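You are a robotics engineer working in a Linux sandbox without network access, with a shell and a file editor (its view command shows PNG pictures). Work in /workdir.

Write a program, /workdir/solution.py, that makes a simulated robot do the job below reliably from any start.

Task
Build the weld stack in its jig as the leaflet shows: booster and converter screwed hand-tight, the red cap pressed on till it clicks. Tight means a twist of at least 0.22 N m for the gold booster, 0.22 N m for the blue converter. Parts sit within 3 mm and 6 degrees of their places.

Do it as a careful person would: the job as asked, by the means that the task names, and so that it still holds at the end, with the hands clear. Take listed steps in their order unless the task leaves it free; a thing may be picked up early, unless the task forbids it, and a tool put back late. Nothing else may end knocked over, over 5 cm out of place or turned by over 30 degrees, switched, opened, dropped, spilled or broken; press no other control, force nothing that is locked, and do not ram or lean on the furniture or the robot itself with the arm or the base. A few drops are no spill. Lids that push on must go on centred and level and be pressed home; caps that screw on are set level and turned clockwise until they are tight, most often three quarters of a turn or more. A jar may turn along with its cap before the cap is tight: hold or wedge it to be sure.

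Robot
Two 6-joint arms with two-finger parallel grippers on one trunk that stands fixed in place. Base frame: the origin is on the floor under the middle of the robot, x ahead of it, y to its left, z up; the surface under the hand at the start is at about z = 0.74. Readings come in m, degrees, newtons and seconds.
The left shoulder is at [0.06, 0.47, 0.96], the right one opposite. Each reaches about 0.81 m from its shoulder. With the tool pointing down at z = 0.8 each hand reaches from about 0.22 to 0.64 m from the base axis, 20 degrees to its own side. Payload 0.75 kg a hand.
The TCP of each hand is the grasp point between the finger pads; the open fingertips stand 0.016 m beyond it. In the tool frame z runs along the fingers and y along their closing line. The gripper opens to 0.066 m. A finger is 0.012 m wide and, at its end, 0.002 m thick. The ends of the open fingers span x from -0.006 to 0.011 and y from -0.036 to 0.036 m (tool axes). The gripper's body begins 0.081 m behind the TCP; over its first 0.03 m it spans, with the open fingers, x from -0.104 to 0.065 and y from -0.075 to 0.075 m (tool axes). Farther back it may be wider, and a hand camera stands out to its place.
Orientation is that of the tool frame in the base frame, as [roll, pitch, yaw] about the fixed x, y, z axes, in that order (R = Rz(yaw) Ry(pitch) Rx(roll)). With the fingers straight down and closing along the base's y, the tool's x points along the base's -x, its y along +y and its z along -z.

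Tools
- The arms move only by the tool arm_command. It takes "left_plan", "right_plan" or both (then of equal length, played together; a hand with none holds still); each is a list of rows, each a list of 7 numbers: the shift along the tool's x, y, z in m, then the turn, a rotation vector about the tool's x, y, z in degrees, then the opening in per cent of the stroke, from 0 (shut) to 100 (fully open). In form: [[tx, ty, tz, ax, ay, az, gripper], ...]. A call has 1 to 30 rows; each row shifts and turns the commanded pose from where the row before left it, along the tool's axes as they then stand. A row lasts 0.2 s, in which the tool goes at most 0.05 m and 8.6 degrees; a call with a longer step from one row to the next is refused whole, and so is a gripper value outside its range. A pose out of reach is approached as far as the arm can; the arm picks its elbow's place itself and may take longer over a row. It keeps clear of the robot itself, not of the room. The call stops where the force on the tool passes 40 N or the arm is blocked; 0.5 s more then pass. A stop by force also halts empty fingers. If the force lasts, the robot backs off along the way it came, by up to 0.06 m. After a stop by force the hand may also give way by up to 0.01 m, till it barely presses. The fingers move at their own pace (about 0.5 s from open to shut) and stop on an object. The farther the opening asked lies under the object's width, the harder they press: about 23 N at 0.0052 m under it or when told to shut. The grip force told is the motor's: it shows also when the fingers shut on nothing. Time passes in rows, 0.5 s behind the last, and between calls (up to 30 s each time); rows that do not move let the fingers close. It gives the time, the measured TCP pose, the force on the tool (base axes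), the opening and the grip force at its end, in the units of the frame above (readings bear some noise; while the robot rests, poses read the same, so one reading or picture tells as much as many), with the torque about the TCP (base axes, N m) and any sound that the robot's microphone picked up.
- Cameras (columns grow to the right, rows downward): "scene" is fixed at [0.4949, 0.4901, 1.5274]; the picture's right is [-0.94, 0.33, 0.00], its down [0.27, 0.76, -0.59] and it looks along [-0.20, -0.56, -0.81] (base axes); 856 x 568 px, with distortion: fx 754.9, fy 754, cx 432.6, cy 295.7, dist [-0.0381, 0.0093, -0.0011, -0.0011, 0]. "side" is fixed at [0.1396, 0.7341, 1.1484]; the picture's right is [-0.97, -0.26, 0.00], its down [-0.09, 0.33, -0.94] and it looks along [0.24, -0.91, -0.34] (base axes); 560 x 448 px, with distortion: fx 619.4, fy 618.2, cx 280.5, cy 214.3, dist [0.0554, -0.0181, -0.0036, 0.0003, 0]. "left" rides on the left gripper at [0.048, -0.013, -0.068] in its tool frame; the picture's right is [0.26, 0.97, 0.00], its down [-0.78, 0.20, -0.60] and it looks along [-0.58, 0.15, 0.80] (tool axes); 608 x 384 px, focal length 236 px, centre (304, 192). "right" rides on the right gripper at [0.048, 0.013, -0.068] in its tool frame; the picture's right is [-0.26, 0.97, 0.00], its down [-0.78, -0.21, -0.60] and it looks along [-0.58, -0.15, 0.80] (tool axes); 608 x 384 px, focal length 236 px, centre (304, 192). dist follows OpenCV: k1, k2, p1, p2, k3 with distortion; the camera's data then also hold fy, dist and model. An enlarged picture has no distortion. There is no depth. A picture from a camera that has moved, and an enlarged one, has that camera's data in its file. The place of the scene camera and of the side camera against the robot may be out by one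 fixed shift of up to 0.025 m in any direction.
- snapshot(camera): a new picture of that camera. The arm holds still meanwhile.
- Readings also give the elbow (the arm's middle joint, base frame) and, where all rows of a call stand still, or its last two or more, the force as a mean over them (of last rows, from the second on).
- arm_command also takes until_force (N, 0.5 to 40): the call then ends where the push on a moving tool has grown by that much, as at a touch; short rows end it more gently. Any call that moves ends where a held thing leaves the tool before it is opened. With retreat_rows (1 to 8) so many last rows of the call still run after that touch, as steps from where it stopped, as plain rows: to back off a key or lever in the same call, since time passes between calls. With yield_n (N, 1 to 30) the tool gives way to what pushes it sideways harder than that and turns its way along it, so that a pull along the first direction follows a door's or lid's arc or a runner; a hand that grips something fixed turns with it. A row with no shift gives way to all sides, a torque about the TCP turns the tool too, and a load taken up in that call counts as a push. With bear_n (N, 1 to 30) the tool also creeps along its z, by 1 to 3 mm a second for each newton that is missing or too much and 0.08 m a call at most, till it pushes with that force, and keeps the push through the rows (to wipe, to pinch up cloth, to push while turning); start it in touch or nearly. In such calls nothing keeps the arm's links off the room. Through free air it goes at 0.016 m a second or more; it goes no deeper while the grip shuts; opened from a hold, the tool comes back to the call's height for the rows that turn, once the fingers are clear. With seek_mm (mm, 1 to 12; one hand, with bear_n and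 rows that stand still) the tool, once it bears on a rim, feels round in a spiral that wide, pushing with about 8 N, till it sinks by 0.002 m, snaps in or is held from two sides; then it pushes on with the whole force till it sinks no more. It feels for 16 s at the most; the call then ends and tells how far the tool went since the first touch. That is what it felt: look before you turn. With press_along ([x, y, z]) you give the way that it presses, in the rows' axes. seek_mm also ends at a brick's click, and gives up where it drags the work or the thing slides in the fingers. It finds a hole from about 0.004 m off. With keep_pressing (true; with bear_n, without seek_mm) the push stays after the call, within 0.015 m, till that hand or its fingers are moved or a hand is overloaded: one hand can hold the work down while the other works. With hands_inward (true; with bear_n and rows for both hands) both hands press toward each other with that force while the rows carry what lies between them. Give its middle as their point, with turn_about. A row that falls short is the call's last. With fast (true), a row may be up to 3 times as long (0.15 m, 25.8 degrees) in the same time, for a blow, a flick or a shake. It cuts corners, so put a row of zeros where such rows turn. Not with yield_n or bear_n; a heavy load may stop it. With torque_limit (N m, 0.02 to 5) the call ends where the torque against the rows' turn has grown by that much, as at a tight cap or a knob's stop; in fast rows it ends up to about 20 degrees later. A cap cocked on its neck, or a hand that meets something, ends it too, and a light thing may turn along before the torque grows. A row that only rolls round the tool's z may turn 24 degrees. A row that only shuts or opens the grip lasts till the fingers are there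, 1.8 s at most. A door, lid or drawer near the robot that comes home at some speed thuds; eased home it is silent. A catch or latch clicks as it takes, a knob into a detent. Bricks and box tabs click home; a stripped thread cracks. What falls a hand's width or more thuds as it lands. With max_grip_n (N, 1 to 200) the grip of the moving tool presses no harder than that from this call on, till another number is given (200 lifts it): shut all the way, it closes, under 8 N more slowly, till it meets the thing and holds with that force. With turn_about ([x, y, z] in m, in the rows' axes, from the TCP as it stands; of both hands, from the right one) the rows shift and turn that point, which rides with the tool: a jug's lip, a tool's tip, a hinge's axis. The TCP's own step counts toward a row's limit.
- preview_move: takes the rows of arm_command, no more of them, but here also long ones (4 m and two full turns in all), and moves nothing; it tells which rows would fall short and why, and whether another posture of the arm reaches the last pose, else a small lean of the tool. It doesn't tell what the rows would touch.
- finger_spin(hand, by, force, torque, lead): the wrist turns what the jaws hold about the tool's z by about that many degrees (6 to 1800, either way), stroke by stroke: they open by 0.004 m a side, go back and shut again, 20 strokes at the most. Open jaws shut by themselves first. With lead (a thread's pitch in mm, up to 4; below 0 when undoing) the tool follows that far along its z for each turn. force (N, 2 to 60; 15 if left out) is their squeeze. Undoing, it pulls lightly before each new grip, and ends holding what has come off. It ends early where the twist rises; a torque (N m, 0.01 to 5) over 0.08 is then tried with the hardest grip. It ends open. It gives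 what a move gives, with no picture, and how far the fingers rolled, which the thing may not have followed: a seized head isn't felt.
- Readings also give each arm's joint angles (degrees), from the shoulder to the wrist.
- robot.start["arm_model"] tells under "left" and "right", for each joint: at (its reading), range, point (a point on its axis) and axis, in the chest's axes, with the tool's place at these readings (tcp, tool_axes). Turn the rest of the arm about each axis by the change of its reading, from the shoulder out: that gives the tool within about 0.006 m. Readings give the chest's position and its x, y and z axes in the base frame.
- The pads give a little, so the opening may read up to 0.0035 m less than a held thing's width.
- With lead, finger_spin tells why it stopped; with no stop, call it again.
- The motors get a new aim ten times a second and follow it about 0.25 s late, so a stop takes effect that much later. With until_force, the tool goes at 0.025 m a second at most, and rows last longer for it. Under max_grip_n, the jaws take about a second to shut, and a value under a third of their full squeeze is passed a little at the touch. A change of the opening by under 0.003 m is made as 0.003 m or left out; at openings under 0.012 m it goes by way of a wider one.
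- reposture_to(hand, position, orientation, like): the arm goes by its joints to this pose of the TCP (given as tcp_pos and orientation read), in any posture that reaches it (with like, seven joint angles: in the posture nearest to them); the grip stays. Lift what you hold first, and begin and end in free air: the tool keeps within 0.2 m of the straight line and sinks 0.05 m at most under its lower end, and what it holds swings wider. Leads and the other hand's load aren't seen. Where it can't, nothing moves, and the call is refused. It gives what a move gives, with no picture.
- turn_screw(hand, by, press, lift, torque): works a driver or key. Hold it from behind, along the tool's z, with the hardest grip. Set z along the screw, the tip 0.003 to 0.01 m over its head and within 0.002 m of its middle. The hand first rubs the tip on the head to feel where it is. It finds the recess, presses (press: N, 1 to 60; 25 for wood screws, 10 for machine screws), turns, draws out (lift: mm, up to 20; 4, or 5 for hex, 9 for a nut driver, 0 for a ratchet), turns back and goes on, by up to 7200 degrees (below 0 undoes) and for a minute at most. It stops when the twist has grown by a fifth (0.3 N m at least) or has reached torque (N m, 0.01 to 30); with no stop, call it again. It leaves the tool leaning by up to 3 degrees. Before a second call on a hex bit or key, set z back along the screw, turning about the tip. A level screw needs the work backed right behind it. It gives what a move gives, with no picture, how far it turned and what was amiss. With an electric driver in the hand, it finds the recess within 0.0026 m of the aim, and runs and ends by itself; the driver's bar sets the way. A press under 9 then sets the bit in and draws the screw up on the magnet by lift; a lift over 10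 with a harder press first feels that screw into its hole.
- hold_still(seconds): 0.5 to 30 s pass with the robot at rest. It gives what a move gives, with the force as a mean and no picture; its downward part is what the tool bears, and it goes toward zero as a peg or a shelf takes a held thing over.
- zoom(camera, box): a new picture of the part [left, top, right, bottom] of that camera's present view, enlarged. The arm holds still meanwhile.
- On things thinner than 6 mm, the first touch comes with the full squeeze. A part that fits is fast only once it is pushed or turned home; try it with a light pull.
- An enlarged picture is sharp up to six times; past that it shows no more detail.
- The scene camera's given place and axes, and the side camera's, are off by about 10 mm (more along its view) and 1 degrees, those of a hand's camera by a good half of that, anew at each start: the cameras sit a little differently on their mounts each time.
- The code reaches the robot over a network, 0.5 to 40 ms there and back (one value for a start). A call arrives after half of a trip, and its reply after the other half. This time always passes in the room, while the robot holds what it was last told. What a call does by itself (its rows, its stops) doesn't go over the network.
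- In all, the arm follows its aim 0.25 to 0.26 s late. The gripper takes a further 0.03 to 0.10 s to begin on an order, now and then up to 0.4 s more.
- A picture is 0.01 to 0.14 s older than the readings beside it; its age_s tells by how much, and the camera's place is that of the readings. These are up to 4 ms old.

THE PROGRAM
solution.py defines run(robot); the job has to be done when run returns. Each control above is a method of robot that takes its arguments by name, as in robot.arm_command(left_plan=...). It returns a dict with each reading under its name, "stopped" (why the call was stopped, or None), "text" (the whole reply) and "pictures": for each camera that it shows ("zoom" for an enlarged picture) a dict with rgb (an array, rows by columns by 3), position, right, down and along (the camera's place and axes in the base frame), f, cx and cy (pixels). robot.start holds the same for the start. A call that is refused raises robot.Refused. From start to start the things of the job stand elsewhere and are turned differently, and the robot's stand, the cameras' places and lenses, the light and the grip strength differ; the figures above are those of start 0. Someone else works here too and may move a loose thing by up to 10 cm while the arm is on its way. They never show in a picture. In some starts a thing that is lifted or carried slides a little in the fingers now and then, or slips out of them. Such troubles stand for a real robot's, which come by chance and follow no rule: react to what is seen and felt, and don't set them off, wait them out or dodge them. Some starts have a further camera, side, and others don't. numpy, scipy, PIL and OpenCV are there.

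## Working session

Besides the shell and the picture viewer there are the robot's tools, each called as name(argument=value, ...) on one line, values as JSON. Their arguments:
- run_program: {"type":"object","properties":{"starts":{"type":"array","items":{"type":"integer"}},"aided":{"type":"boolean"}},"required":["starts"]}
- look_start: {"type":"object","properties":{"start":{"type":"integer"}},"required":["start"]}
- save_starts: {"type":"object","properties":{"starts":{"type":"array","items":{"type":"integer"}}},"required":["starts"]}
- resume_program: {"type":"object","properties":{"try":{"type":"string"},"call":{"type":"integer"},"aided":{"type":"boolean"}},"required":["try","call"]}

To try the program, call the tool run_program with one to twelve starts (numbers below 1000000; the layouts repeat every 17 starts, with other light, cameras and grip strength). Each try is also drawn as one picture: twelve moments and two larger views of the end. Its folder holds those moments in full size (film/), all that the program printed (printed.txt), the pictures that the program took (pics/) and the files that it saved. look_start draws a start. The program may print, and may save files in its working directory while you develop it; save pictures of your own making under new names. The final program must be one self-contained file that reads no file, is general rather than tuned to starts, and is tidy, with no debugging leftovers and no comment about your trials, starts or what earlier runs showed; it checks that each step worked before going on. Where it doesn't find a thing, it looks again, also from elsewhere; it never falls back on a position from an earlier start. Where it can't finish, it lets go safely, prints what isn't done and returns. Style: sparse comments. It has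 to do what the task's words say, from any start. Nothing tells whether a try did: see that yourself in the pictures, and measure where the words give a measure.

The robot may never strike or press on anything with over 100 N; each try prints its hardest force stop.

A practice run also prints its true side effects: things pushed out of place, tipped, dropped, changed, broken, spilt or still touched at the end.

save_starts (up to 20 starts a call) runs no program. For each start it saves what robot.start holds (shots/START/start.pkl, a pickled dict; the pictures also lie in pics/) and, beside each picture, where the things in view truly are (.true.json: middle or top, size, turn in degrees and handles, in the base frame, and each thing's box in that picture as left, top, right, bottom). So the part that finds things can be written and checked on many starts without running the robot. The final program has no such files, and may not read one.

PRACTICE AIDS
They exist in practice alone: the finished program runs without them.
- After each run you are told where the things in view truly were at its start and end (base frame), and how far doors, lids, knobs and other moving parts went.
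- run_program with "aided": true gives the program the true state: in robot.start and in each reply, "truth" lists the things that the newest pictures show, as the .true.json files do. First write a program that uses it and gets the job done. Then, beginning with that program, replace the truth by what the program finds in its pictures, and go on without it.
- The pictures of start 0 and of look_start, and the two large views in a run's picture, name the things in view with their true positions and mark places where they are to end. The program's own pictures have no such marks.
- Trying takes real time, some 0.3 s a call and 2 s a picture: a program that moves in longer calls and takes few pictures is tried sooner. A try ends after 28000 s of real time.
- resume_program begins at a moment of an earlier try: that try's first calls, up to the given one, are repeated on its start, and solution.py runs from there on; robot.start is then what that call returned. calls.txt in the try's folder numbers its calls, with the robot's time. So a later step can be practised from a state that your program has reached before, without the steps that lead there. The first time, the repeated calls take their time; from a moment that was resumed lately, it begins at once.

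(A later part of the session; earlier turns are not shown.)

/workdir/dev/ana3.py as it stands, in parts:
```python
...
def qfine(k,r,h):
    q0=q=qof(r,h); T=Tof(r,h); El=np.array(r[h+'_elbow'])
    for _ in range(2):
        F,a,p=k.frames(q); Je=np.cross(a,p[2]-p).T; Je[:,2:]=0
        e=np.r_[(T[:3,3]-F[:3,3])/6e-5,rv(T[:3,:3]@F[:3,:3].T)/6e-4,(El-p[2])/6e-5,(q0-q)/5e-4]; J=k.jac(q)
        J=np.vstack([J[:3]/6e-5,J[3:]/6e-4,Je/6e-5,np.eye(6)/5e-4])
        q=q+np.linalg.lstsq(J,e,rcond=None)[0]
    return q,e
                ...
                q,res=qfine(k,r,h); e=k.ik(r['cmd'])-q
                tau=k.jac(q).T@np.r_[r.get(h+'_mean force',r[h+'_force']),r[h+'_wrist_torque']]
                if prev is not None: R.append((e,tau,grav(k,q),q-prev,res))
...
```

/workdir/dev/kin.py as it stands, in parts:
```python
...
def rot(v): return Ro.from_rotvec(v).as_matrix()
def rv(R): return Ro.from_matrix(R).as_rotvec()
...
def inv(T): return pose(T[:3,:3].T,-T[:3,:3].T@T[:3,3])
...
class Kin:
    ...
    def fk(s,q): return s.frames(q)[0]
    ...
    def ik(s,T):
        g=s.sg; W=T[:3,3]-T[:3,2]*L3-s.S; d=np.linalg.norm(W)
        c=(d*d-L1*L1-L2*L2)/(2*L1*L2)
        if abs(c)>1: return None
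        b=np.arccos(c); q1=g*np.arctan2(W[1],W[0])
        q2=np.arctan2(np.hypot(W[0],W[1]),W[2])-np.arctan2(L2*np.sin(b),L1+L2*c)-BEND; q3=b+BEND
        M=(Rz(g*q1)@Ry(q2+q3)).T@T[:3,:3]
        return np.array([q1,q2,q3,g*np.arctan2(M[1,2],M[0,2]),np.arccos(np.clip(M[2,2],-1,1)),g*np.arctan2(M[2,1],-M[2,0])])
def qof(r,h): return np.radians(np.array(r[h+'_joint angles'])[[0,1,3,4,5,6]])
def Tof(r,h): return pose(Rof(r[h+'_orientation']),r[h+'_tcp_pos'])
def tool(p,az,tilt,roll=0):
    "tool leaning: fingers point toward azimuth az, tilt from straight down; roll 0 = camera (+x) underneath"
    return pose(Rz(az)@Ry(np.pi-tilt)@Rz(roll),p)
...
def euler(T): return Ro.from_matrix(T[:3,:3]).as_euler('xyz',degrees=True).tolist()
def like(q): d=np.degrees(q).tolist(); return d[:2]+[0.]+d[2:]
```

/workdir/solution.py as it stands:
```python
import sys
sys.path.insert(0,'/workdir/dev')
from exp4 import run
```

```bash
cd /workdir; cat runs/009_start0/printed.txt | cut -c1-170
```

```text
  3.6 go   [0. 0. 0. 0. 0. 0.] [ 0.2   0.35  0.   -0.14  0.34  0.51] [1.1, 1.8, 1.2] [-0.06, 0.09, 0.01]
  5.1 hold [0. 0. 0. 0. 0. 0.] [ 0.2   0.37  0.09 -0.14  0.22  0.51] [0.71, 1.0, 1.25] [-0.09, 0.12, -0.03]
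  6.7 hold [0. 0. 0. 0. 0. 0.] [ 0.19  0.38  0.18 -0.15  0.18  0.51] [0.22, 0.58, 1.16] [-0.06, 0.08, -0.01]
  8.2 hold [0. 0. 0. 0. 0. 0.] [ 0.17  0.4   0.21 -0.15  0.19  0.5 ] [0.13, 0.57, 1.27] [-0.04, 0.05, -0.02]
  9.7 hold [0. 0. 0. 0. 0. 0.] [ 0.16  0.41  0.26 -0.15  0.18  0.5 ] [0.31, 0.27, 1.14] [-0.04, 0.08, 0.01]
 11.2 hold [0. 0. 0. 0. 0. 0.] [ 0.17  0.44  0.32 -0.15  0.12  0.5 ] [-0.28, -0.2, 1.19] [-0.06, 0.02, -0.01]
 12.0 tri  [0.06 0.4  0.2  0.12 0.12 0.12] [ 0.16  0.91  0.33 -0.23  0.44  0.52] [-2.2, -2.8, -0.1] [0.07, -0.11, 0.01]
 12.7 tri  [0.12 0.8  0.4  0.24 0.24 0.24] [0.16 1.17 0.37 0.06 0.47 0.49] [1.7, 0.3, 2.5] [-0.13, 0.04, -0.04]
 13.5 tri  [0.18 1.2  0.6  0.36 0.36 0.36] [ 0.15  1.34  0.71 -0.    0.36  0.51] [1.3, 0.0, 1.0] [0.01, 0.04, 0.0]
 14.2 tri  [0.24 1.6  0.8  0.48 0.48 0.48] [0.14 1.89 0.72 0.56 0.52 0.31] [-0.2, 0.5, 1.3] [0.04, -0.02, 0.0]
 14.9 tri  [0.3 2.  1.  0.6 0.6 0.6] [0.26 2.26 1.13 0.75 0.54 0.51] [1.7, 0.8, -0.2] [0.01, -0.02, -0.02]
 15.7 tri  [0.36 2.4  1.2  0.72 0.72 0.72] [0.35 2.95 1.06 0.51 0.97 0.9 ] [-1.0, -1.4, 0.8] [0.1, -0.06, 0.0]
 16.4 tri  [0.42 2.8  1.4  0.84 0.84 0.84] [0.44 3.37 1.13 0.81 1.3  1.  ] [-1.0, -0.6, 0.3] [0.06, -0.09, 0.0]
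 17.2 tri  [0.48 3.2  1.6  0.96 0.96 0.96] [0.44 3.55 1.55 0.88 1.26 1.08] [1.3, 0.4, 1.5] [-0.04, 0.08, 0.0]
 18.7 hold [0.48 3.2  1.6  0.96 0.96 0.96] [0.44 3.63 1.6  0.82 1.28 1.1 ] [0.55, 0.5, 1.2] [-0.02, 0.04, 0.0]
 20.2 hold [0.48 3.2  1.6  0.96 0.96 0.96] [0.46 3.65 1.63 0.8  1.29 1.11] [0.21, 0.41, 1.04] [-0.07, 0.03, 0.0]
 21.8 hold [0.48 3.2  1.6  0.96 0.96 0.96] [0.47 3.64 1.72 0.81 1.27 1.11] [0.06, -0.01, 0.98] [-0.01, 0.05, 0.01]
 23.3 hold [0.48 3.2  1.6  0.96 0.96 0.96] [0.49 3.66 1.74 0.81 1.28 1.08] [0.02, -0.29, 0.85] [0.0, 0.01, 0.02]
 24.0 tri  [0.42 2.8  1.4  0.84 0.84 0.84] [0.51 3.69 1.72 0.78 1.29 1.14] [-0.9, -1.3, 1.1] [-0.12, -0.02, -0.02]
 24.8 tri  [0.36 2.4  1.2  0.72 0.72 0.72] [0.43 3.66 1.75 0.98 1.23 0.32] [-0.6, -1.2, 0.6] [-0.06, 0.05, 0.04]
 25.5 tri  [0.3 2.  1.  0.6 0.6 0.6] [0.34 3.69 1.53 1.03 1.23 0.11] [-2.5, -1.5, -0.9] [0.04, -0.02, 0.03]
 26.3 tri  [0.24 1.6  0.8  0.48 0.48 0.48] [0.28 3.68 1.47 0.78 0.98 0.1 ] [-1.4, -0.3, -1.2] [0.0, 0.0, 0.0]
 27.0 tri  [0.18 1.2  0.6  0.36 0.36 0.36] [ 0.21  3.68  1.1   0.66  0.98 -0.01] [-1.4, -1.1, 0.0] [-0.05, 0.05, 0.0]
 27.7 tri  [0.12 0.8  0.4  0.24 0.24 0.24] [ 0.17  3.54  0.96  0.23  0.94 -0.03] [0.2, -0.4, -1.0] [-0.04, 0.07, -0.04]
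 28.5 tri  [0.06 0.4  0.2  0.12 0.12 0.12] [ 0.15  2.99  0.83  0.33  0.76 -0.19] [0.5, 1.4, -0.5] [-0.07, 0.07, -0.01]
 29.2 tri  [ 0.  0.  0. -0.  0.  0.] [-0.    2.74  0.8   0.21  0.27 -0.39] [-1.3, -0.9, -2.0] [-0.12, 0.06, 0.03]
 30.0 tri  [-0.06 -0.4  -0.2  -0.12 -0.12 -0.12] [-0.03  2.48  0.15  0.42  0.29 -0.62] [-1.2, 0.1, -1.6] [0.06, -0.1, -0.01]
 30.7 tri  [-0.12 -0.8  -0.4  -0.24 -0.24 -0.24] [-0.06  2.02  0.04  0.07  0.07 -0.61] [-0.1, 0.6, -1.3] [-0.09, 0.1, 0.0]
 31.4 tri  [-0.18 -1.2  -0.6  -0.36 -0.36 -0.36] [-0.05  1.45  0.09 -0.62 -0.01 -0.48] [0.0, -0.5, -1.7] [0.02, 0.03, 0.0]
 32.2 tri  [-0.24 -1.6  -0.8  -0.48 -0.48 -0.48] [-0.14  1.18 -0.32 -0.31  0.04 -0.79] [-0.4, 0.3, -1.2] [-0.06, 0.02, 0.02]
 32.9 tri  [-0.3 -2.  -1.  -0.6 -0.6 -0.6] [-0.28  0.62 -0.42 -0.39 -0.13 -1.03] [1.6, 1.2, -1.6] [-0.09, 0.08, 0.01]
 33.9 tri  [-0.36 -2.4  -1.2  -0.72 -0.72 -0.72] [-0.3   0.3  -0.62 -0.62 -0.16 -0.71] [0.7, -0.1, -2.1] [-0.07, 0.03, -0.01]
 34.6 tri  [-0.42 -2.8  -1.4  -0.84 -0.84 -0.84] [-0.32 -0.14 -0.73 -0.85 -0.27 -0.88] [0.3, 0.0, -2.2] [-0.06, 0.05, 0.02]
 35.4 tri  [-0.48 -3.2  -1.6  -0.96 -0.96 -0.96] [-0.33 -0.6  -0.81 -1.15 -0.32 -0.87] [0.3, 0.3, -1.7] [-0.07, 0.06, 0.02]
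 36.9 hold [-0.48 -3.2  -1.6  -0.96 -0.96 -0.96] [-0.33 -0.65 -0.97 -1.15 -0.31 -0.87] [0.16, 0.15, -1.69] [-0.09, 0.06, -0.01]
 38.4 hold [-0.48 -3.2  -1.6  -0.96 -0.96 -0.96] [-0.36 -0.73 -1.   -1.08 -0.34 -0.9 ] [0.55, 0.23, -1.66] [-0.05, 0.05, 0.01]
 40.0 hold [-0.48 -3.2  -1.6  -0.96 -0.96 -0.96] [-0.38 -0.73 -1.1  -1.09 -0.37 -0.9 ] [0.29, 0.46, -1.45] [-0.06, 0.02, 0.02]
 41.5 hold [-0.48 -3.2  -1.6  -0.96 -0.96 -0.96] [-0.38 -0.75 -1.2  -1.09 -0.35 -0.9 ] [0.42, 0.62, -1.27] [-0.04, 0.04, 0.01]
 42.2 tri  [-0.42 -2.8  -1.4  -0.84 -0.84 -0.84] [-0.39 -0.82 -1.14 -1.09 -0.56 -0.9 ] [1.6, 1.5, -0.2] [0.02, -0.01, 0.0]
 43.0 tri  [-0.36 -2.4  -1.2  -0.72 -0.72 -0.72] [-0.37 -0.89 -0.5  -0.87 -0.92 -0.87] [2.9, 3.7, 0.4] [-0.09, 0.07, -0.01]
 43.7 tri  [-0.3 -2.  -1.  -0.6 -0.6 -0.6] [-0.3  -0.88 -0.49 -0.74 -0.72 -0.68] [1.7, 0.5, -0.8] [0.0, -0.03, 0.01]
 44.4 tri  [-0.24 -1.6  -0.8  -0.48 -0.48 -0.48] [-0.29 -0.88 -0.44 -0.34 -0.65 -0.69] [1.9, 0.6, 0.8] [0.02, -0.02, -0.02]
 45.2 tri  [-0.18 -1.2  -0.6  -0.36 -0.36 -0.36] [-0.24 -0.88 -0.32 -0.29 -0.53 -0.69] [0.5, 0.8, 0.3] [-0.08, 0.03, 0.02]
 45.9 tri  [-0.12 -0.8  -0.4  -0.24 -0.24 -0.24] [-0.25 -0.46 -0.27  0.26 -0.41 -0.72] [2.4, 1.3, 0.6] [0.02, -0.04, -0.01]
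 46.7 tri  [-0.06 -0.4  -0.2  -0.12 -0.12 -0.12] [-0.11  0.05 -0.17 -0.14 -0.06 -0.3 ] [0.2, -1.2, 1.1] [0.06, -0.07, -0.01]
 47.5 tri  [ 0.  0.  0. -0.  0.  0.] [-0.06  0.4   0.07 -0.19 -0.02 -0.21] [0.9, -0.2, 1.2] [-0.06, 0.04, -0.02]
 48.2 tri  [0.06 0.4  0.2  0.12 0.12 0.12] [-0.01  0.63  0.56  0.35 -0.06 -0.27] [0.3, 0.9, 0.4] [-0.02, -0.03, 0.04]
 49.0 tri  [0.12 0.8  0.4  0.24 0.24 0.24] [ 0.03  0.99  0.79  0.27 -0.03 -0.11] [0.5, 0.0, 1.6] [0.03, -0.01, 0.02]
 49.7 tri  [0.18 1.2  0.6  0.36 0.36 0.36] [ 0.07  1.49  0.74  0.65  0.21 -0.19] [-0.4, -0.3, 0.7] [0.06, -0.06, -0.04]
 50.5 tri  [0.24 1.6  0.8  0.48 0.48 0.48] [0.14 1.9  0.83 0.39 0.52 0.1 ] [0.5, 0.6, 1.0] [-0.01, 0.02, 0.03]
 51.2 tri  [0.3 2.  1.  0.6 0.6 0.6] [0.18 2.06 1.64 0.39 0.35 0.82] [0.4, 0.5, 2.0] [-0.08, 0.08, 0.04]
 52.0 tri  [0.36 2.4  1.2  0.72 0.72 0.72] [0.32 2.54 1.69 0.29 0.29 1.17] [0.6, 0.8, 1.5] [0.04, -0.02, -0.04]
 52.7 tri  [0.42 2.8  1.4  0.84 0.84 0.84] [0.38 2.89 1.8  0.67 0.54 0.92] [0.3, 0.1, 0.7] [0.03, -0.07, 0.0]
 53.5 tri  [0.48 3.2  1.6  0.96 0.96 0.96] [0.37 3.32 1.9  1.24 0.7  0.59] [0.0, 0.0, 1.3] [0.1, -0.05, 0.04]
 55.1 hold [0.48 3.2  1.6  0.96 0.96 0.96] [0.34 3.37 1.93 1.12 0.87 0.68] [0.04, -0.49, 0.76] [0.08, -0.05, 0.0]
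 56.6 hold [0.48 3.2  1.6  0.96 0.96 0.96] [0.36 3.39 2.01 1.12 0.89 0.69] [-0.15, -0.4, 0.53] [0.07, -0.06, -0.04]
 58.1 hold [0.48 3.2  1.6  0.96 0.96 0.96] [0.4  3.51 1.92 1.07 0.98 0.72] [-0.51, -0.6, 0.91] [0.05, -0.04, 0.0]
 59.7 hold [0.48 3.2  1.6  0.96 0.96 0.96] [0.4  3.5  1.98 1.07 0.94 0.72] [-0.95, -1.32, 0.62] [0.09, -0.08, 0.01]
 60.4 tri  [0.42 2.8  1.4  0.84 0.84 0.84] [0.4  3.54 1.92 0.97 1.18 0.72] [-2.8, -3.4, -0.7] [0.07, -0.11, -0.02]
 61.1 tri  [0.36 2.4  1.2  0.72 0.72 0.72] [0.4  3.53 1.85 0.77 1.17 0.72] [-2.1, -1.7, 0.3] [-0.04, 0.03, 0.01]
 61.9 tri  [0.3 2.  1.  0.6 0.6 0.6] [0.31 3.54 1.67 0.82 1.15 0.51] [-1.7, -1.5, -0.6] [-0.02, 0.02, 0.01]
 62.6 tri  [0.24 1.6  0.8  0.48 0.48 0.48] [0.23 3.47 1.69 0.58 0.84 0.5 ] [-1.1, -1.4, -1.3] [-0.09, 0.04, 0.02]
 63.4 tri  [0.18 1.2  0.6  0.36 0.36 0.36] [0.14 3.49 1.61 0.58 0.58 0.36] [0.5, 1.0, -1.1] [-0.09, 0.08, -0.02]
 64.2 tri  [0.12 0.8  0.4  0.24 0.24 0.24] [ 0.13  3.46  1.38 -0.1   0.55  0.6 ] [0.2, -0.5, -1.3] [-0.02, 0.07, -0.01]
 65.0 tri  [0.06 0.4  0.2  0.12 0.12 0.12] [0.13 3.05 0.85 0.18 0.55 0.39] [0.6, 0.7, -1.5] [-0.01, -0.03, -0.04]
 65.8 tri  [ 0.  0.  0. -0.  0.  0.] [ 0.17  2.54  0.79  0.02  0.55 -0.05] [-1.2, 0.3, -2.0] [-0.02, 0.0, 0.0]
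 67.3 hold [ 0.  0.  0. -0.  0.  0.] [ 0.1   2.47  0.77  0.05  0.48 -0.09] [-0.13, 0.17, -1.67] [-0.05, 0.03, -0.02]
 68.8 hold [ 0.  0.  0. -0.  0.  0.] [ 0.1   2.42  0.72  0.05  0.47 -0.08] [0.19, 0.41, -1.24] [-0.06, 0.02, 0.02]
 70.4 hold [ 0.  0.  0. -0.  0.  0.] [ 0.08  2.41  0.62  0.05  0.49 -0.09] [0.29, 0.53, -1.65] [-0.02, 0.01, 0.01]
 71.9 hold [ 0.  0.  0. -0.  0.  0.] [ 0.06  2.38  0.58  0.07  0.48 -0.07] [0.49, 0.83, -1.28] [-0.09, -0.01, -0.02]
 74.0 ramp [0.48 3.2  1.6  0.96 0.96 0.96] [0.51 3.36 1.65 0.86 1.11 1.04] [1.2, 1.3, 0.9] [0.02, -0.02, -0.03]
 75.6 hold [0.48 3.2  1.6  0.96 0.96 0.96] [0.52 3.38 1.74 0.96 1.08 1.02] [0.44, 0.63, 0.88] [-0.01, -0.04, -0.01]
 77.1 hold [0.48 3.2  1.6  0.96 0.96 0.96] [0.5  3.37 1.86 0.94 1.09 1.01] [0.38, 0.21, 0.83] [0.01, -0.04, 0.0]
 80.9 ramp [-0.48 -3.2  -1.6  -0.96 -0.96 -0.96] [-0.4  -0.7  -0.55 -1.08 -0.51 -0.98] [1.2, -0.5, -2.2] [-0.09, 0.07, 0.01]
 82.4 hold [-0.48 -3.2  -1.6  -0.96 -0.96 -0.96] [-0.38 -0.73 -0.7  -1.1  -0.51 -0.94] [-0.19, -0.31, -1.64] [-0.04, 0.07, 0.01]
 83.9 hold [-0.48 -3.2  -1.6  -0.96 -0.96 -0.96] [-0.39 -0.82 -0.74 -1.1  -0.54 -0.94] [0.46, 0.31, -1.32] [-0.05, 0.06, 0.0]
 87.7 ramp [0.48 3.2  1.6  0.96 0.96 0.96] [0.26 3.4  1.64 1.17 0.77 0.48] [-0.2, -0.3, 0.4] [0.07, -0.08, -0.01]
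 89.2 hold [0.48 3.2  1.6  0.96 0.96 0.96] [0.36 3.5  1.72 1.   0.96 0.7 ] [-0.05, -0.9, 0.7] [0.09, -0.05, 0.02]
 90.7 hold [0.48 3.2  1.6  0.96 0.96 0.96] [0.37 3.53 1.76 0.99 0.94 0.7 ] [-0.46, -0.83, 0.54] [0.07, -0.05, 0.03]
 92.9 ramp [ 0.  0.  0. -0.  0.  0.] [ 0.09  2.4   1.26 -0.11  0.26 -0.1 ] [0.5, -0.3, -1.1] [-0.09, 0.09, 0.01]
 94.4 hold [ 0.  0.  0. -0.  0.  0.] [ 0.08  2.37  1.12 -0.14  0.26 -0.1 ] [-0.2, -0.28, -1.62] [-0.06, 0.05, -0.03]
 95.9 hold [ 0.  0.  0. -0.  0.  0.] [ 0.08  2.34  1.02 -0.14  0.31 -0.1 ] [0.22, 0.24, -1.88] [-0.05, 0.06, 0.0]
 96.9 off  [0.24 1.6  0.8  0.48 0.48 0.48] [0.12 2.27 1.07 0.67 0.28 0.24] [1.3, 2.1, 1.2] [-0.05, -0.02, -0.02]
103.2 dith [0. 0. 0. 0. 0. 0.] [ 0.01  1.25  0.74 -0.12  0.17  0.  ] [-0.7, -0.4, -0.2] [-0.05, 0.09, 0.04]
105.8 hold [0. 0. 0. 0. 0. 0.] [ 0.01  1.25  0.7  -0.12  0.11  0.  ] [-0.04, -0.19, -0.15] [-0.02, 0.08, 0.03]
106.7 off  [-0.24 -1.6  -0.8  -0.48 -0.48 -0.48] [-0.13  0.84  0.39 -0.43 -0.2  -0.23] [0.0, -0.4, -1.1] [-0.01, 0.01, 0.01]
113.3 dith [0. 0. 0. 0. 0. 0.] [ 0.03  1.33  0.85 -0.08  0.01  0.12] [-0.6, 0.1, 0.3] [-0.02, 0.03, -0.02]
115.8 hold [0. 0. 0. 0. 0. 0.] [ 0.04  1.25  0.88 -0.09 -0.02  0.1 ] [-0.05, -0.14, -0.18] [-0.05, 0.03, 0.01]
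116.7 off  [0.24 1.6  0.8  0.48 0.48 0.48] [0.16 1.74 0.9  0.12 0.47 0.83] [0.7, 0.2, 0.2] [0.11, -0.07, -0.01]
123.1 dith [0. 0. 0. 0. 0. 0.] [ 0.1   1.65  0.44  0.07 -0.12 -0.18] [2.6, 3.7, -0.1] [-0.07, 0.09, -0.01]
125.6 hold [0. 0. 0. 0. 0. 0.] [ 0.09  1.63  0.49  0.06 -0.13 -0.18] [2.32, 2.74, -0.12] [-0.07, 0.05, 0.0]
126.7 off  [-0.24 -1.6  -0.8  -0.48 -0.48 -0.48] [-0.04  0.89  0.29 -0.76 -0.22 -0.22] [1.5, 0.7, -2.2] [-0.08, 0.07, -0.01]
133.2 dith [0. 0. 0. 0. 0. 0.] [ 0.03  1.07  0.77 -0.52  0.19  0.66] [-0.2, -1.3, -1.2] [0.01, -0.01, -0.02]
135.7 hold [0. 0. 0. 0. 0. 0.] [ 0.05  1.06  0.71 -0.51  0.16  0.67] [-0.81, -1.09, -0.61] [0.02, -0.02, 0.01]
137.9 ramp [0.48 3.2  1.6  0.96 0.96 0.96] [0.31 3.39 1.94 0.83 0.66 0.98] [0.1, -0.7, 0.7] [0.08, -0.11, -0.01]
138.6 go   [0.48 3.2  1.6  0.96 0.96 0.96] [0.36 3.52 1.96 0.77 0.73 1.02] [-1.5, -1.1, 0.8] [0.07, -0.11, -0.03]
139.4 go   [0.48 3.2  1.6  0.96 0.96 0.96] [0.36 3.52 1.98 0.78 0.72 1.02] [-0.5, -0.9, 0.2] [0.06, -0.09, 0.01]
140.1 go   [0.48 3.2  1.6  0.96 0.96 0.96] [0.36 3.6  1.91 0.77 0.79 1.02] [-0.8, -2.5, 0.8] [0.02, -0.08, 0.02]
142.2 ramp [0. 0. 0. 0. 0. 0.] [0.13 2.73 0.69 0.19 0.49 0.19] [0.0, 1.6, -2.5] [-0.06, 0.06, -0.02]
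143.0 go   [0. 0. 0. 0. 0. 0.] [ 0.12  2.68  0.62 -0.11  0.29  0.19] [1.1, 1.1, -0.6] [-0.07, 0.09, -0.01]
143.7 go   [0. 0. 0. 0. 0. 0.] [ 0.11  2.66  0.61 -0.11  0.23  0.22] [1.6, 1.5, -1.6] [-0.07, 0.07, 0.0]
144.5 go   [0. 0. 0. 0. 0. 0.] [ 0.15  2.6   0.64 -0.18  0.19  0.26] [0.1, -0.1, -0.4] [-0.04, 0.07, -0.03]
```

```bash
cd /workdir; cat > dev/exp5.py <<'E'
from kin import *; import pickle,os
from ana3 import qfine
def run(robot):
    h='right'; k=Kin(h); log=[]
    def rec(r,qc,tag):
        q,_=qfine(k,r,h); log.append(dict(t=r['time'],qc=qc.copy(),q=q,tag=tag,F=r.get(h+'_mean force',r[h+'_force']),M=r[h+'_wrist_torque'],p=r[h+'_tcp_pos'],raw=qof(r,h),T=Tof(r,h))); return q
    robot.reposture_to(hand='left',position=[.33,.4,1.02],orientation=[180,0,180])
    T=tool([.465,-.012,.9],.85,np.radians(35)); q0=k.ik(T); qc=q0.copy()
    def go(q,tag):
        nonlocal qc
        qc=q.copy(); T=k.fk(q); rec(robot.reposture_to(hand=h,position=T[:3,3].tolist(),orientation=euler(T),like=like(q)),qc,tag)
    go(q0,'go')
    def path(qs,tag):
        nonlocal qc
        rows=[]
        for q in qs:
            D=inv(k.fk(qc))@k.fk(q); rows.append(np.r_[D[:3,3],np.degrees(rv(D[:3,:3])),100].tolist()); qc=q.copy()
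        return rec(robot.arm_command(right_plan=rows),qc,tag)
    step=np.radians([.03,.2,.1,.06,.06,.06])
    for g,n in((1,16),(-1,32),(1,16)):
        for i in range(n): go(qc+g*step,'tri')
    for i in range(8): path([qc],'zero')
    for i in range(8): path([qc+step*.01],'tiny')
    for g,n in((1,16),(-1,32),(1,16)):
        for i in range(n): path([qc+g*step],'tri2')
    pickle.dump(log,open('log.pkl','wb'))
E
sed -i 's/exp4/exp5/' solution.py; python3 -c "import matplotlib; print(matplotlib.__version__)"
```

```text
Traceback (most recent call last):
  File "<string>", line 1, in <module>
    import matplotlib; print(matplotlib.__version__)
    ^^^^^^^^^^^^^^^^^
ModuleNotFoundError: No module named 'matplotlib'
```

run_program(starts=[0])

```text
start 0: the program ran to its end; ended at 112 s after 146 calls; force stops 0; side effects: none; picture: runs/010_start0/film.png
truly, at the start (base frame, m): silver horn middle [0.361, 0.04, 0.778], turned 89.0 degrees; copper washer middle [0.545, 0.14, 0.756], turned -84.0 degrees; black mounting ring middle [0.323, 0.185, 0.747], turned 24.0 degrees; copper washer middle [0.551, 0.082, 0.756], turned -84.0 degrees; gold booster middle [0.548, -0.131, 0.761], turned -93.0 degrees; blue converter middle [0.45, -0.147, 0.761], turned 111.0 degrees; red dust cap middle [0.361, -0.085, 0.748], turned 89.0 degrees; washer holder middle [0.548, 0.111, 0.749], turned -84.0 degrees; leaflet middle [0.71, -0.041, 0.873], turned -87.0 degrees
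truly, at the end (base frame, m): silver horn middle [0.361, 0.04, 0.778], turned 89.0 degrees; copper washer middle [0.545, 0.14, 0.756], turned -84.0 degrees; black mounting ring middle [0.323, 0.185, 0.747], turned 24.0 degrees; copper washer middle [0.551, 0.082, 0.756], turned -84.0 degrees; gold booster middle [0.548, -0.131, 0.761], turned -93.0 degrees; blue converter middle [0.45, -0.147, 0.761], turned 111.0 degrees; red dust cap middle [0.361, -0.085, 0.748], turned 89.0 degrees; washer holder middle [0.548, 0.111, 0.749], turned -84.0 degrees; leaflet middle [0.71, -0.041, 0.873], turned -87.0 degrees
```

```bash
cd /workdir; cat > dev/plot.py <<'E'
import numpy as np,cv2
COL=[(200,0,0),(0,0,220),(0,150,0),(0,140,220),(150,0,150),(120,120,0)]
def plot(panels,out='/tmp/plot.png',w=1300,h=150):
    ims=[]
    for name,ys in panels:
        im=np.full((h,w,3),255,np.uint8); ys=[np.asarray(y,float) for y in ys]; lo=min(np.nanmin(y) for y in ys); hi=max(np.nanmax(y) for y in ys)+1e-9
        if lo<0<hi: y0=int(h-8-(0-lo)/(hi-lo)*(h-16)); cv2.line(im,(0,y0),(w,y0),(200,200,200))
        for y,c in zip(ys,COL):
            P=np.c_[np.linspace(60,w-5,len(y)),h-8-(y-lo)/(hi-lo)*(h-16)].astype(np.int32); cv2.polylines(im,[P],False,c,1,cv2.LINE_AA)
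            for p in P: cv2.circle(im,tuple(p.tolist()),2,c,-1)
        for t,y in((f'{hi:.2f}',14),(name,h//2),(f'{lo:.2f}',h-5)): cv2.putText(im,t,(2,y),0,.45,(0,0,0),1,cv2.LINE_AA)
        im[-1]=0; ims.append(im)
    cv2.imwrite(out,np.vstack(ims))
E
python3 - <<'E'
import sys; sys.path.insert(0,'dev')
from plot import *; from kin import *; import pickle
L=pickle.load(open('runs/010_start0/log.pkl','rb')); k=Kin('right')
qc=np.degrees([l['qc'] for l in L]); q=np.degrees([l['q'] for l in L]); P=np.array([l['p'] for l in L])*1000; Pc=np.array([k.fk(l['qc'])[:3,3] for l in L])*1000
plot([('J%d'%(j+1),[qc[:,j]-qc[0,j],q[:,j]-qc[0,j]]) for j in range(6)]+[('xyz'[j],[Pc[:,j]-Pc[0,j],P[:,j]-Pc[0,j]]) for j in range(3)],h=130)
E
```

```text
(no output)
```

View /tmp/plot.png

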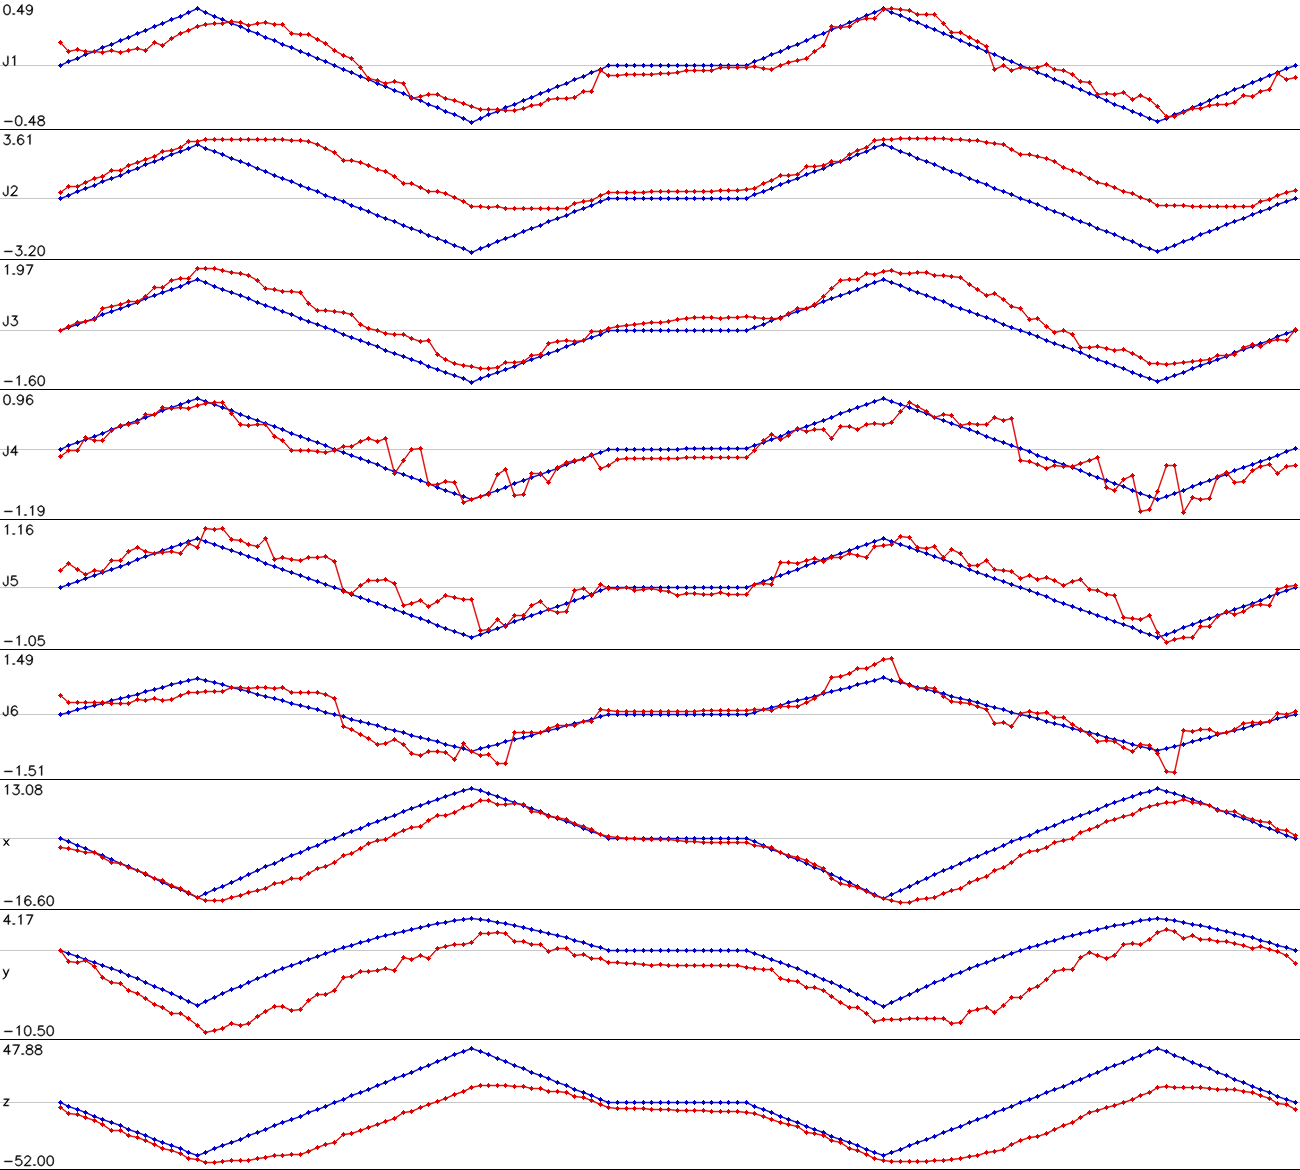

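```bash
cd /workdir; cat > dev/exp6.py <<'E'
from kin import *; import pickle,os
from ana3 import qfine
def run(robot):
    h='right'; k=Kin(h); log=[]
    robot.reposture_to(hand='left',position=[.33,.4,1.02],orientation=[180,0,180])
    T=tool([.44,-.05,.95],.85,np.radians(35)); T0=T.copy()
    def go(): robot.reposture_to(hand=h,position=T0[:3,3].tolist(),orientation=euler(T0),like=like(k.ik(T0)))
    for name,step,rows in [('dn',s,1) for s in(.05,.1,.2,.4,.8,1.6)]+[('dn',.05,8),('dn',.2,8)]:
        T=T0.copy(); go(); d=T[:3,:3].T@[0,0,-.001]
        robot.arm_command(right_plan=[np.r_[d*4,0,0,0,100].tolist()]*10); T[2,3]-=.04; E=[]
        for i in range(30):
            r=robot.arm_command(right_plan=[np.r_[d*step,0,0,0,100].tolist()]*rows); T[2,3]-=step*rows/1000
            M=Tof(r,h); E.append(np.r_[(M-T)[:3,3]*1000,np.degrees(rv(M[:3,:3]@T[:3,:3].T))])
        E=np.array(E); log.append(E)
        print(name,step,rows,'sd',E.std(0).round(2),'sd of step',np.diff(E,axis=0).std(0).round(2))
    pickle.dump(log,open('log.pkl','wb'))
E
sed -i 's/exp5/exp6/' solution.py
```

```text
(no output)
```

run_program(starts=[0])

```text
start 0: the program ran to its end; ended at 292 s after 257 calls; force stops 0; side effects: none; picture: runs/011_start0/film.png
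truly, at the start (base frame, m): silver horn middle [0.361, 0.04, 0.778], turned 89.0 degrees; copper washer middle [0.545, 0.14, 0.756], turned -84.0 degrees; black mounting ring middle [0.323, 0.185, 0.747], turned 24.0 degrees; copper washer middle [0.551, 0.082, 0.756], turned -84.0 degrees; gold booster middle [0.548, -0.131, 0.761], turned -93.0 degrees; blue converter middle [0.45, -0.147, 0.761], turned 111.0 degrees; red dust cap middle [0.361, -0.085, 0.748], turned 89.0 degrees; washer holder middle [0.548, 0.111, 0.749], turned -84.0 degrees; leaflet middle [0.71, -0.041, 0.873], turned -87.0 degrees
truly, at the end (base frame, m): silver horn middle [0.361, 0.04, 0.778], turned 89.0 degrees; copper washer middle [0.545, 0.14, 0.756], turned -84.0 degrees; black mounting ring middle [0.323, 0.185, 0.747], turned 24.0 degrees; copper washer middle [0.551, 0.082, 0.756], turned -84.0 degrees; gold booster middle [0.548, -0.131, 0.761], turned -93.0 degrees; blue converter middle [0.45, -0.147, 0.761], turned 111.0 degrees; red dust cap middle [0.361, -0.085, 0.748], turned 89.0 degrees; washer holder middle [0.548, 0.111, 0.749], turned -84.0 degrees; leaflet middle [0.71, -0.041, 0.873], turned -87.0 degrees
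dn 0.05 1 sd [0.2  0.31 0.89 0.09 0.08 0.  ] sd of step [0.06 0.1  0.08 0.03 0.02 0.  ]
dn 0.1 1 sd [0.15 0.13 1.24 0.07 0.06 0.  ] sd of step [0.12 0.09 0.23 0.03 0.03 0.  ]
dn 0.2 1 sd [0.32 0.31 0.93 0.09 0.1  0.04] sd of step [0.13 0.14 0.3  0.04 0.05 0.04]
dn 0.4 1 sd [0.16 0.22 1.19 0.08 0.07 0.05] sd of step [0.15 0.14 0.53 0.06 0.05 0.03]
dn 0.8 1 sd [0.26 0.37 0.62 0.05 0.05 0.03] sd of step [0.23 0.25 0.56 0.06 0.05 0.03]
dn 1.6 1 sd [0.33 0.31 0.63 0.07 0.06 0.05] sd of step [0.33 0.29 0.53 0.08 0.07 0.03]
dn 0.05 8 sd [0.22 0.27 1.71 0.13 0.12 0.01] sd of step [0.1  0.11 0.21 0.03 0.03 0.01]
dn 0.2 8 sd [1.07 1.38 1.94 0.09 0.08 0.05] sd of step [0.31 0.26 0.85 0.11 0.09 0.05]
```

```bash
cd /workdir; python3 - <<'E'
import sys; sys.path.insert(0,'dev')
from plot import *; import pickle
E=np.vstack(pickle.load(open('runs/011_start0/log.pkl','rb')))
plot([(n,[E[:,j]]) for j,n in enumerate(['x','y','z','rx','ry','rz'])],h=130)
E
```

```text
(no output)
```

View /tmp/plot.png

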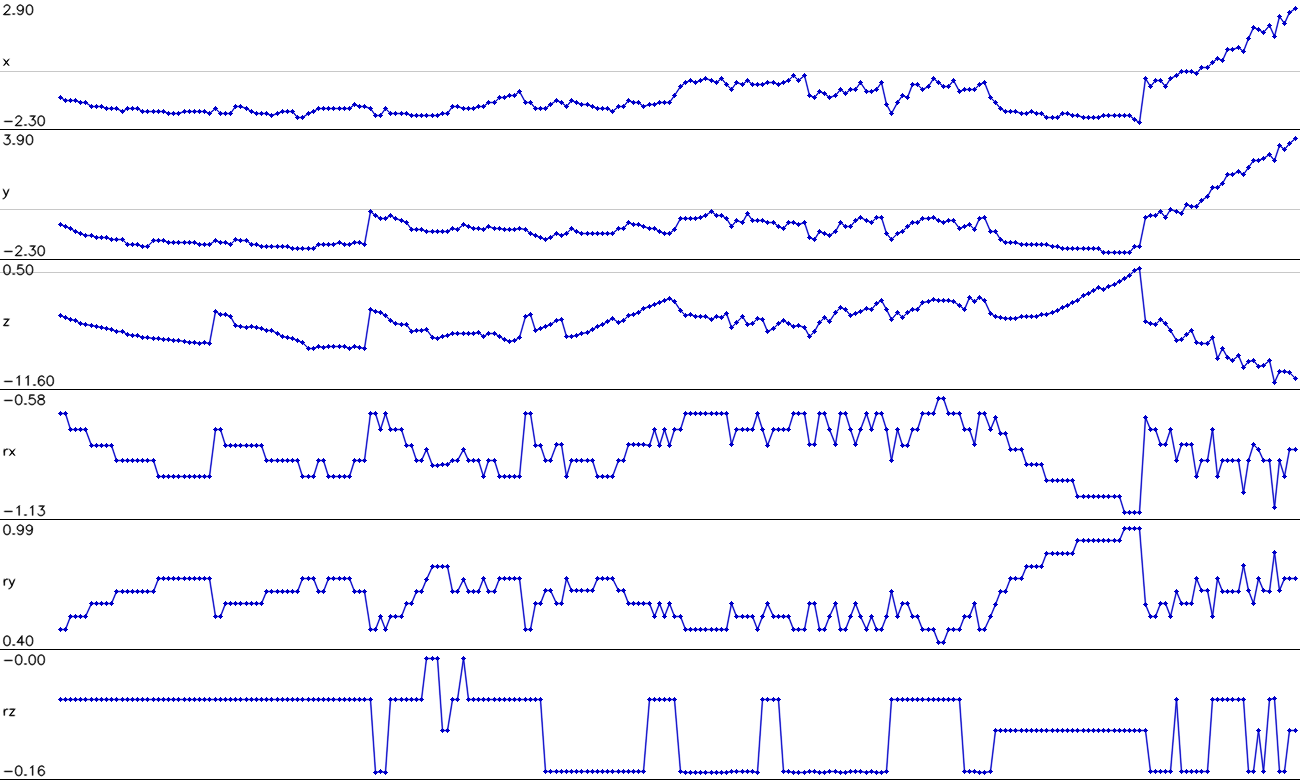

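```bash
cd /workdir; cat > dev/exp7.py <<'E'
from kin import *; import pickle,os
def run(robot):
    h='right'; k=Kin(h); log=[]
    robot.reposture_to(hand='left',position=[.33,.4,1.02],orientation=[180,0,180])
    T=tool([.44,-.05,.95],.85,np.radians(35)); T0=T.copy()
    def go(): return robot.reposture_to(hand=h,position=T0[:3,3].tolist(),orientation=euler(T0),like=like(k.ik(T0)))
    for row in([0,.00002,0,0,0,0],[0,.00004,0,0,0,0],[0,.00007,0,0,0,0],[0,.00013,0,0,0,0],[0,.00027,0,0,0,0],[0,0,0,0,0,.004],[0,0,0,0,0,.013],[0,0,0,0,0,.04],[0,0,0,0,0,.07],[0,0,0,0,0,.13],[0,0,0,0,0,.27]):
        go(); r=robot.arm_command(right_plan=[(np.sign(row)*[0,.003,0,0,0,2]).tolist()+[100]]); A=Tof(r,h)
        for i in range(4): r=robot.arm_command(right_plan=[row+[100]]*30)
        D=inv(A)@Tof(r,h); print(row,'want',np.array(row)*120*[1000,1000,1000,1,1,1],'got',(D[:3,3]*1000).round(1),np.degrees(rv(D[:3,:3])).round(1))
    for ax in(5,4):
      for step in(.1,.2,.4,.8):
        T=T0.copy(); go(); E=[]; row=np.zeros(7); row[ax]=step*(1 if ax==5 else -1); row[6]=100
        for i in range(20):
            r=robot.arm_command(right_plan=[row.tolist()]); T[:3,:3]=T[:3,:3]@rot(np.radians(row[3:6]))
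            M=inv(T)@Tof(r,h); E.append(np.r_[M[:3,3]*1000,np.degrees(rv(M[:3,:3]))])
        E=np.array(E); log.append(E)
        print(ax,step,'sd',E.std(0).round(2),'sd of step',np.diff(E,axis=0).std(0).round(2))
    pickle.dump(log,open('log.pkl','wb'))
E
sed -i 's/exp6/exp7/' solution.py
```

```text
(no output)
```

run_program(starts=[0])

```text
start 0: the program ran to its end; ended at 435 s after 235 calls; force stops 0; side effects: none; picture: runs/012_start0/film.png
truly, at the start (base frame, m): silver horn middle [0.361, 0.04, 0.778], turned 89.0 degrees; copper washer middle [0.545, 0.14, 0.756], turned -84.0 degrees; black mounting ring middle [0.323, 0.185, 0.747], turned 24.0 degrees; copper washer middle [0.551, 0.082, 0.756], turned -84.0 degrees; gold booster middle [0.548, -0.131, 0.761], turned -93.0 degrees; blue converter middle [0.45, -0.147, 0.761], turned 111.0 degrees; red dust cap middle [0.361, -0.085, 0.748], turned 89.0 degrees; washer holder middle [0.548, 0.111, 0.749], turned -84.0 degrees; leaflet middle [0.71, -0.041, 0.873], turned -87.0 degrees
truly, at the end (base frame, m): silver horn middle [0.361, 0.04, 0.778], turned 89.0 degrees; copper washer middle [0.545, 0.14, 0.756], turned -84.0 degrees; black mounting ring middle [0.323, 0.185, 0.747], turned 24.0 degrees; copper washer middle [0.551, 0.082, 0.756], turned -84.0 degrees; gold booster middle [0.548, -0.131, 0.761], turned -93.0 degrees; blue converter middle [0.45, -0.147, 0.761], turned 111.0 degrees; red dust cap middle [0.361, -0.085, 0.748], turned 89.0 degrees; washer holder middle [0.548, 0.111, 0.749], turned -84.0 degrees; leaflet middle [0.71, -0.041, 0.873], turned -87.0 degrees
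[0, 2e-05, 0, 0, 0, 0] want [0.  2.4 0.  0.  0.  0. ] got [4.2 1.6 3.9] [-0.   0.3 -0.2]
[0, 4e-05, 0, 0, 0, 0] want [0.  4.8 0.  0.  0.  0. ] got [1.2 1.1 1.5] [-0.1  0.  -0.1]
[0, 7e-05, 0, 0, 0, 0] want [0.  8.4 0.  0.  0.  0. ] got [-0. 11.  0.] [ 0.   0.1 -0.1]
[0, 0.00013, 0, 0, 0, 0] want [ 0.  15.6  0.   0.   0.   0. ] got [ 0.4 11.8  0.6] [ 0.   0.1 -0.1]
[0, 0.00027, 0, 0, 0, 0] want [ 0.  32.4  0.   0.   0.   0. ] got [-0.  34.9 -1.4] [ 0.1 -0.2 -0. ]
[0, 0, 0, 0, 0, 0.004] want [0.   0.   0.   0.   0.   0.48] got [ 1.9 -0.5  0.5] [-0.   0.2  0.3]
[0, 0, 0, 0, 0, 0.013] want [0.   0.   0.   0.   0.   1.56] got [-0.   0.2  0.1] [ 0.1 -0.   1.2]
[0, 0, 0, 0, 0, 0.04] want [0.  0.  0.  0.  0.  4.8] got [-0.3  0.5 -0.4] [-0.1 -0.   4.5]
[0, 0, 0, 0, 0, 0.07] want [0.  0.  0.  0.  0.  8.4] got [-0.7 -0.6 -0.1] [ 0.3 -0.1  8.7]
[0, 0, 0, 0, 0, 0.13] want [ 0.   0.   0.   0.   0.  15.6] got [ 1.  -0.4  0.2] [ 0.1  0.2 15.4]
[0, 0, 0, 0, 0, 0.27] want [ 0.   0.   0.   0.   0.  32.4] got [ 0.2 -0.7  0.2] [ 0.2 -0.2 32.6]
5 0.1 sd [0.14 0.28 0.1  0.07 0.03 0.16] sd of step [0.06 0.25 0.05 0.07 0.03 0.2 ]
5 0.2 sd [0.11 0.59 0.07 0.17 0.03 0.15] sd of step [0.08 0.53 0.07 0.18 0.04 0.2 ]
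5 0.4 sd [0.15 0.43 0.08 0.15 0.05 0.16] sd of step [0.09 0.56 0.1  0.2  0.05 0.22]
5 0.8 sd [0.46 0.78 0.15 0.17 0.09 0.19] sd of step [0.31 0.53 0.08 0.17 0.07 0.27]
4 0.1 sd [1.46 0.38 1.4  0.11 0.2  0.15] sd of step [0.52 0.28 0.38 0.11 0.11 0.12]
4 0.2 sd [1.56 0.33 1.89 0.09 0.23 0.12] sd of step [0.86 0.27 0.43 0.1  0.21 0.1 ]
4 0.4 sd [3.22 0.64 3.22 0.16 0.44 0.14] sd of step [0.74 0.86 0.59 0.22 0.17 0.18]
4 0.8 sd [4.15 0.69 3.11 0.19 0.51 0.13] sd of step [1.05 0.76 0.99 0.24 0.26 0.2 ]
```

```bash
cd /workdir; cat runs/012_start0/printed.txt | head -8; head -12 runs/012_start0/calls.txt | cut -c1-300
```

```text
[0, 2e-05, 0, 0, 0, 0] want [0.  2.4 0.  0.  0.  0. ] got [4.2 1.6 3.9] [-0.   0.3 -0.2]
[0, 4e-05, 0, 0, 0, 0] want [0.  4.8 0.  0.  0.  0. ] got [1.2 1.1 1.5] [-0.1  0.  -0.1]
[0, 7e-05, 0, 0, 0, 0] want [0.  8.4 0.  0.  0.  0. ] got [-0. 11.  0.] [ 0.   0.1 -0.1]
[0, 0.00013, 0, 0, 0, 0] want [ 0.  15.6  0.   0.   0.   0. ] got [ 0.4 11.8  0.6] [ 0.   0.1 -0.1]
[0, 0.00027, 0, 0, 0, 0] want [ 0.  32.4  0.   0.   0.   0. ] got [-0.  34.9 -1.4] [ 0.1 -0.2 -0. ]
[0, 0, 0, 0, 0, 0.004] want [0.   0.   0.   0.   0.   0.48] got [ 1.9 -0.5  0.5] [-0.   0.2  0.3]
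[0, 0, 0, 0, 0, 0.013] want [0.   0.   0.   0.   0.   1.56] got [-0.   0.2  0.1] [ 0.1 -0.   1.2]
[0, 0, 0, 0, 0, 0.04] want [0.  0.  0.  0.  0.  4.8] got [-0.3  0.5 -0.4] [-0.1 -0.   4.5]
1 1.6 s reposture_to
2 3.5 s reposture_to
3 4.3 s arm_command
4 10.8 s arm_command
5 17.4 s arm_command
6 23.9 s arm_command
7 30.5 s arm_command
8 31.2 s reposture_to
9 31.9 s arm_command
10 38.5 s arm_command
11 45.0 s arm_command
12 51.6 s arm_command
```

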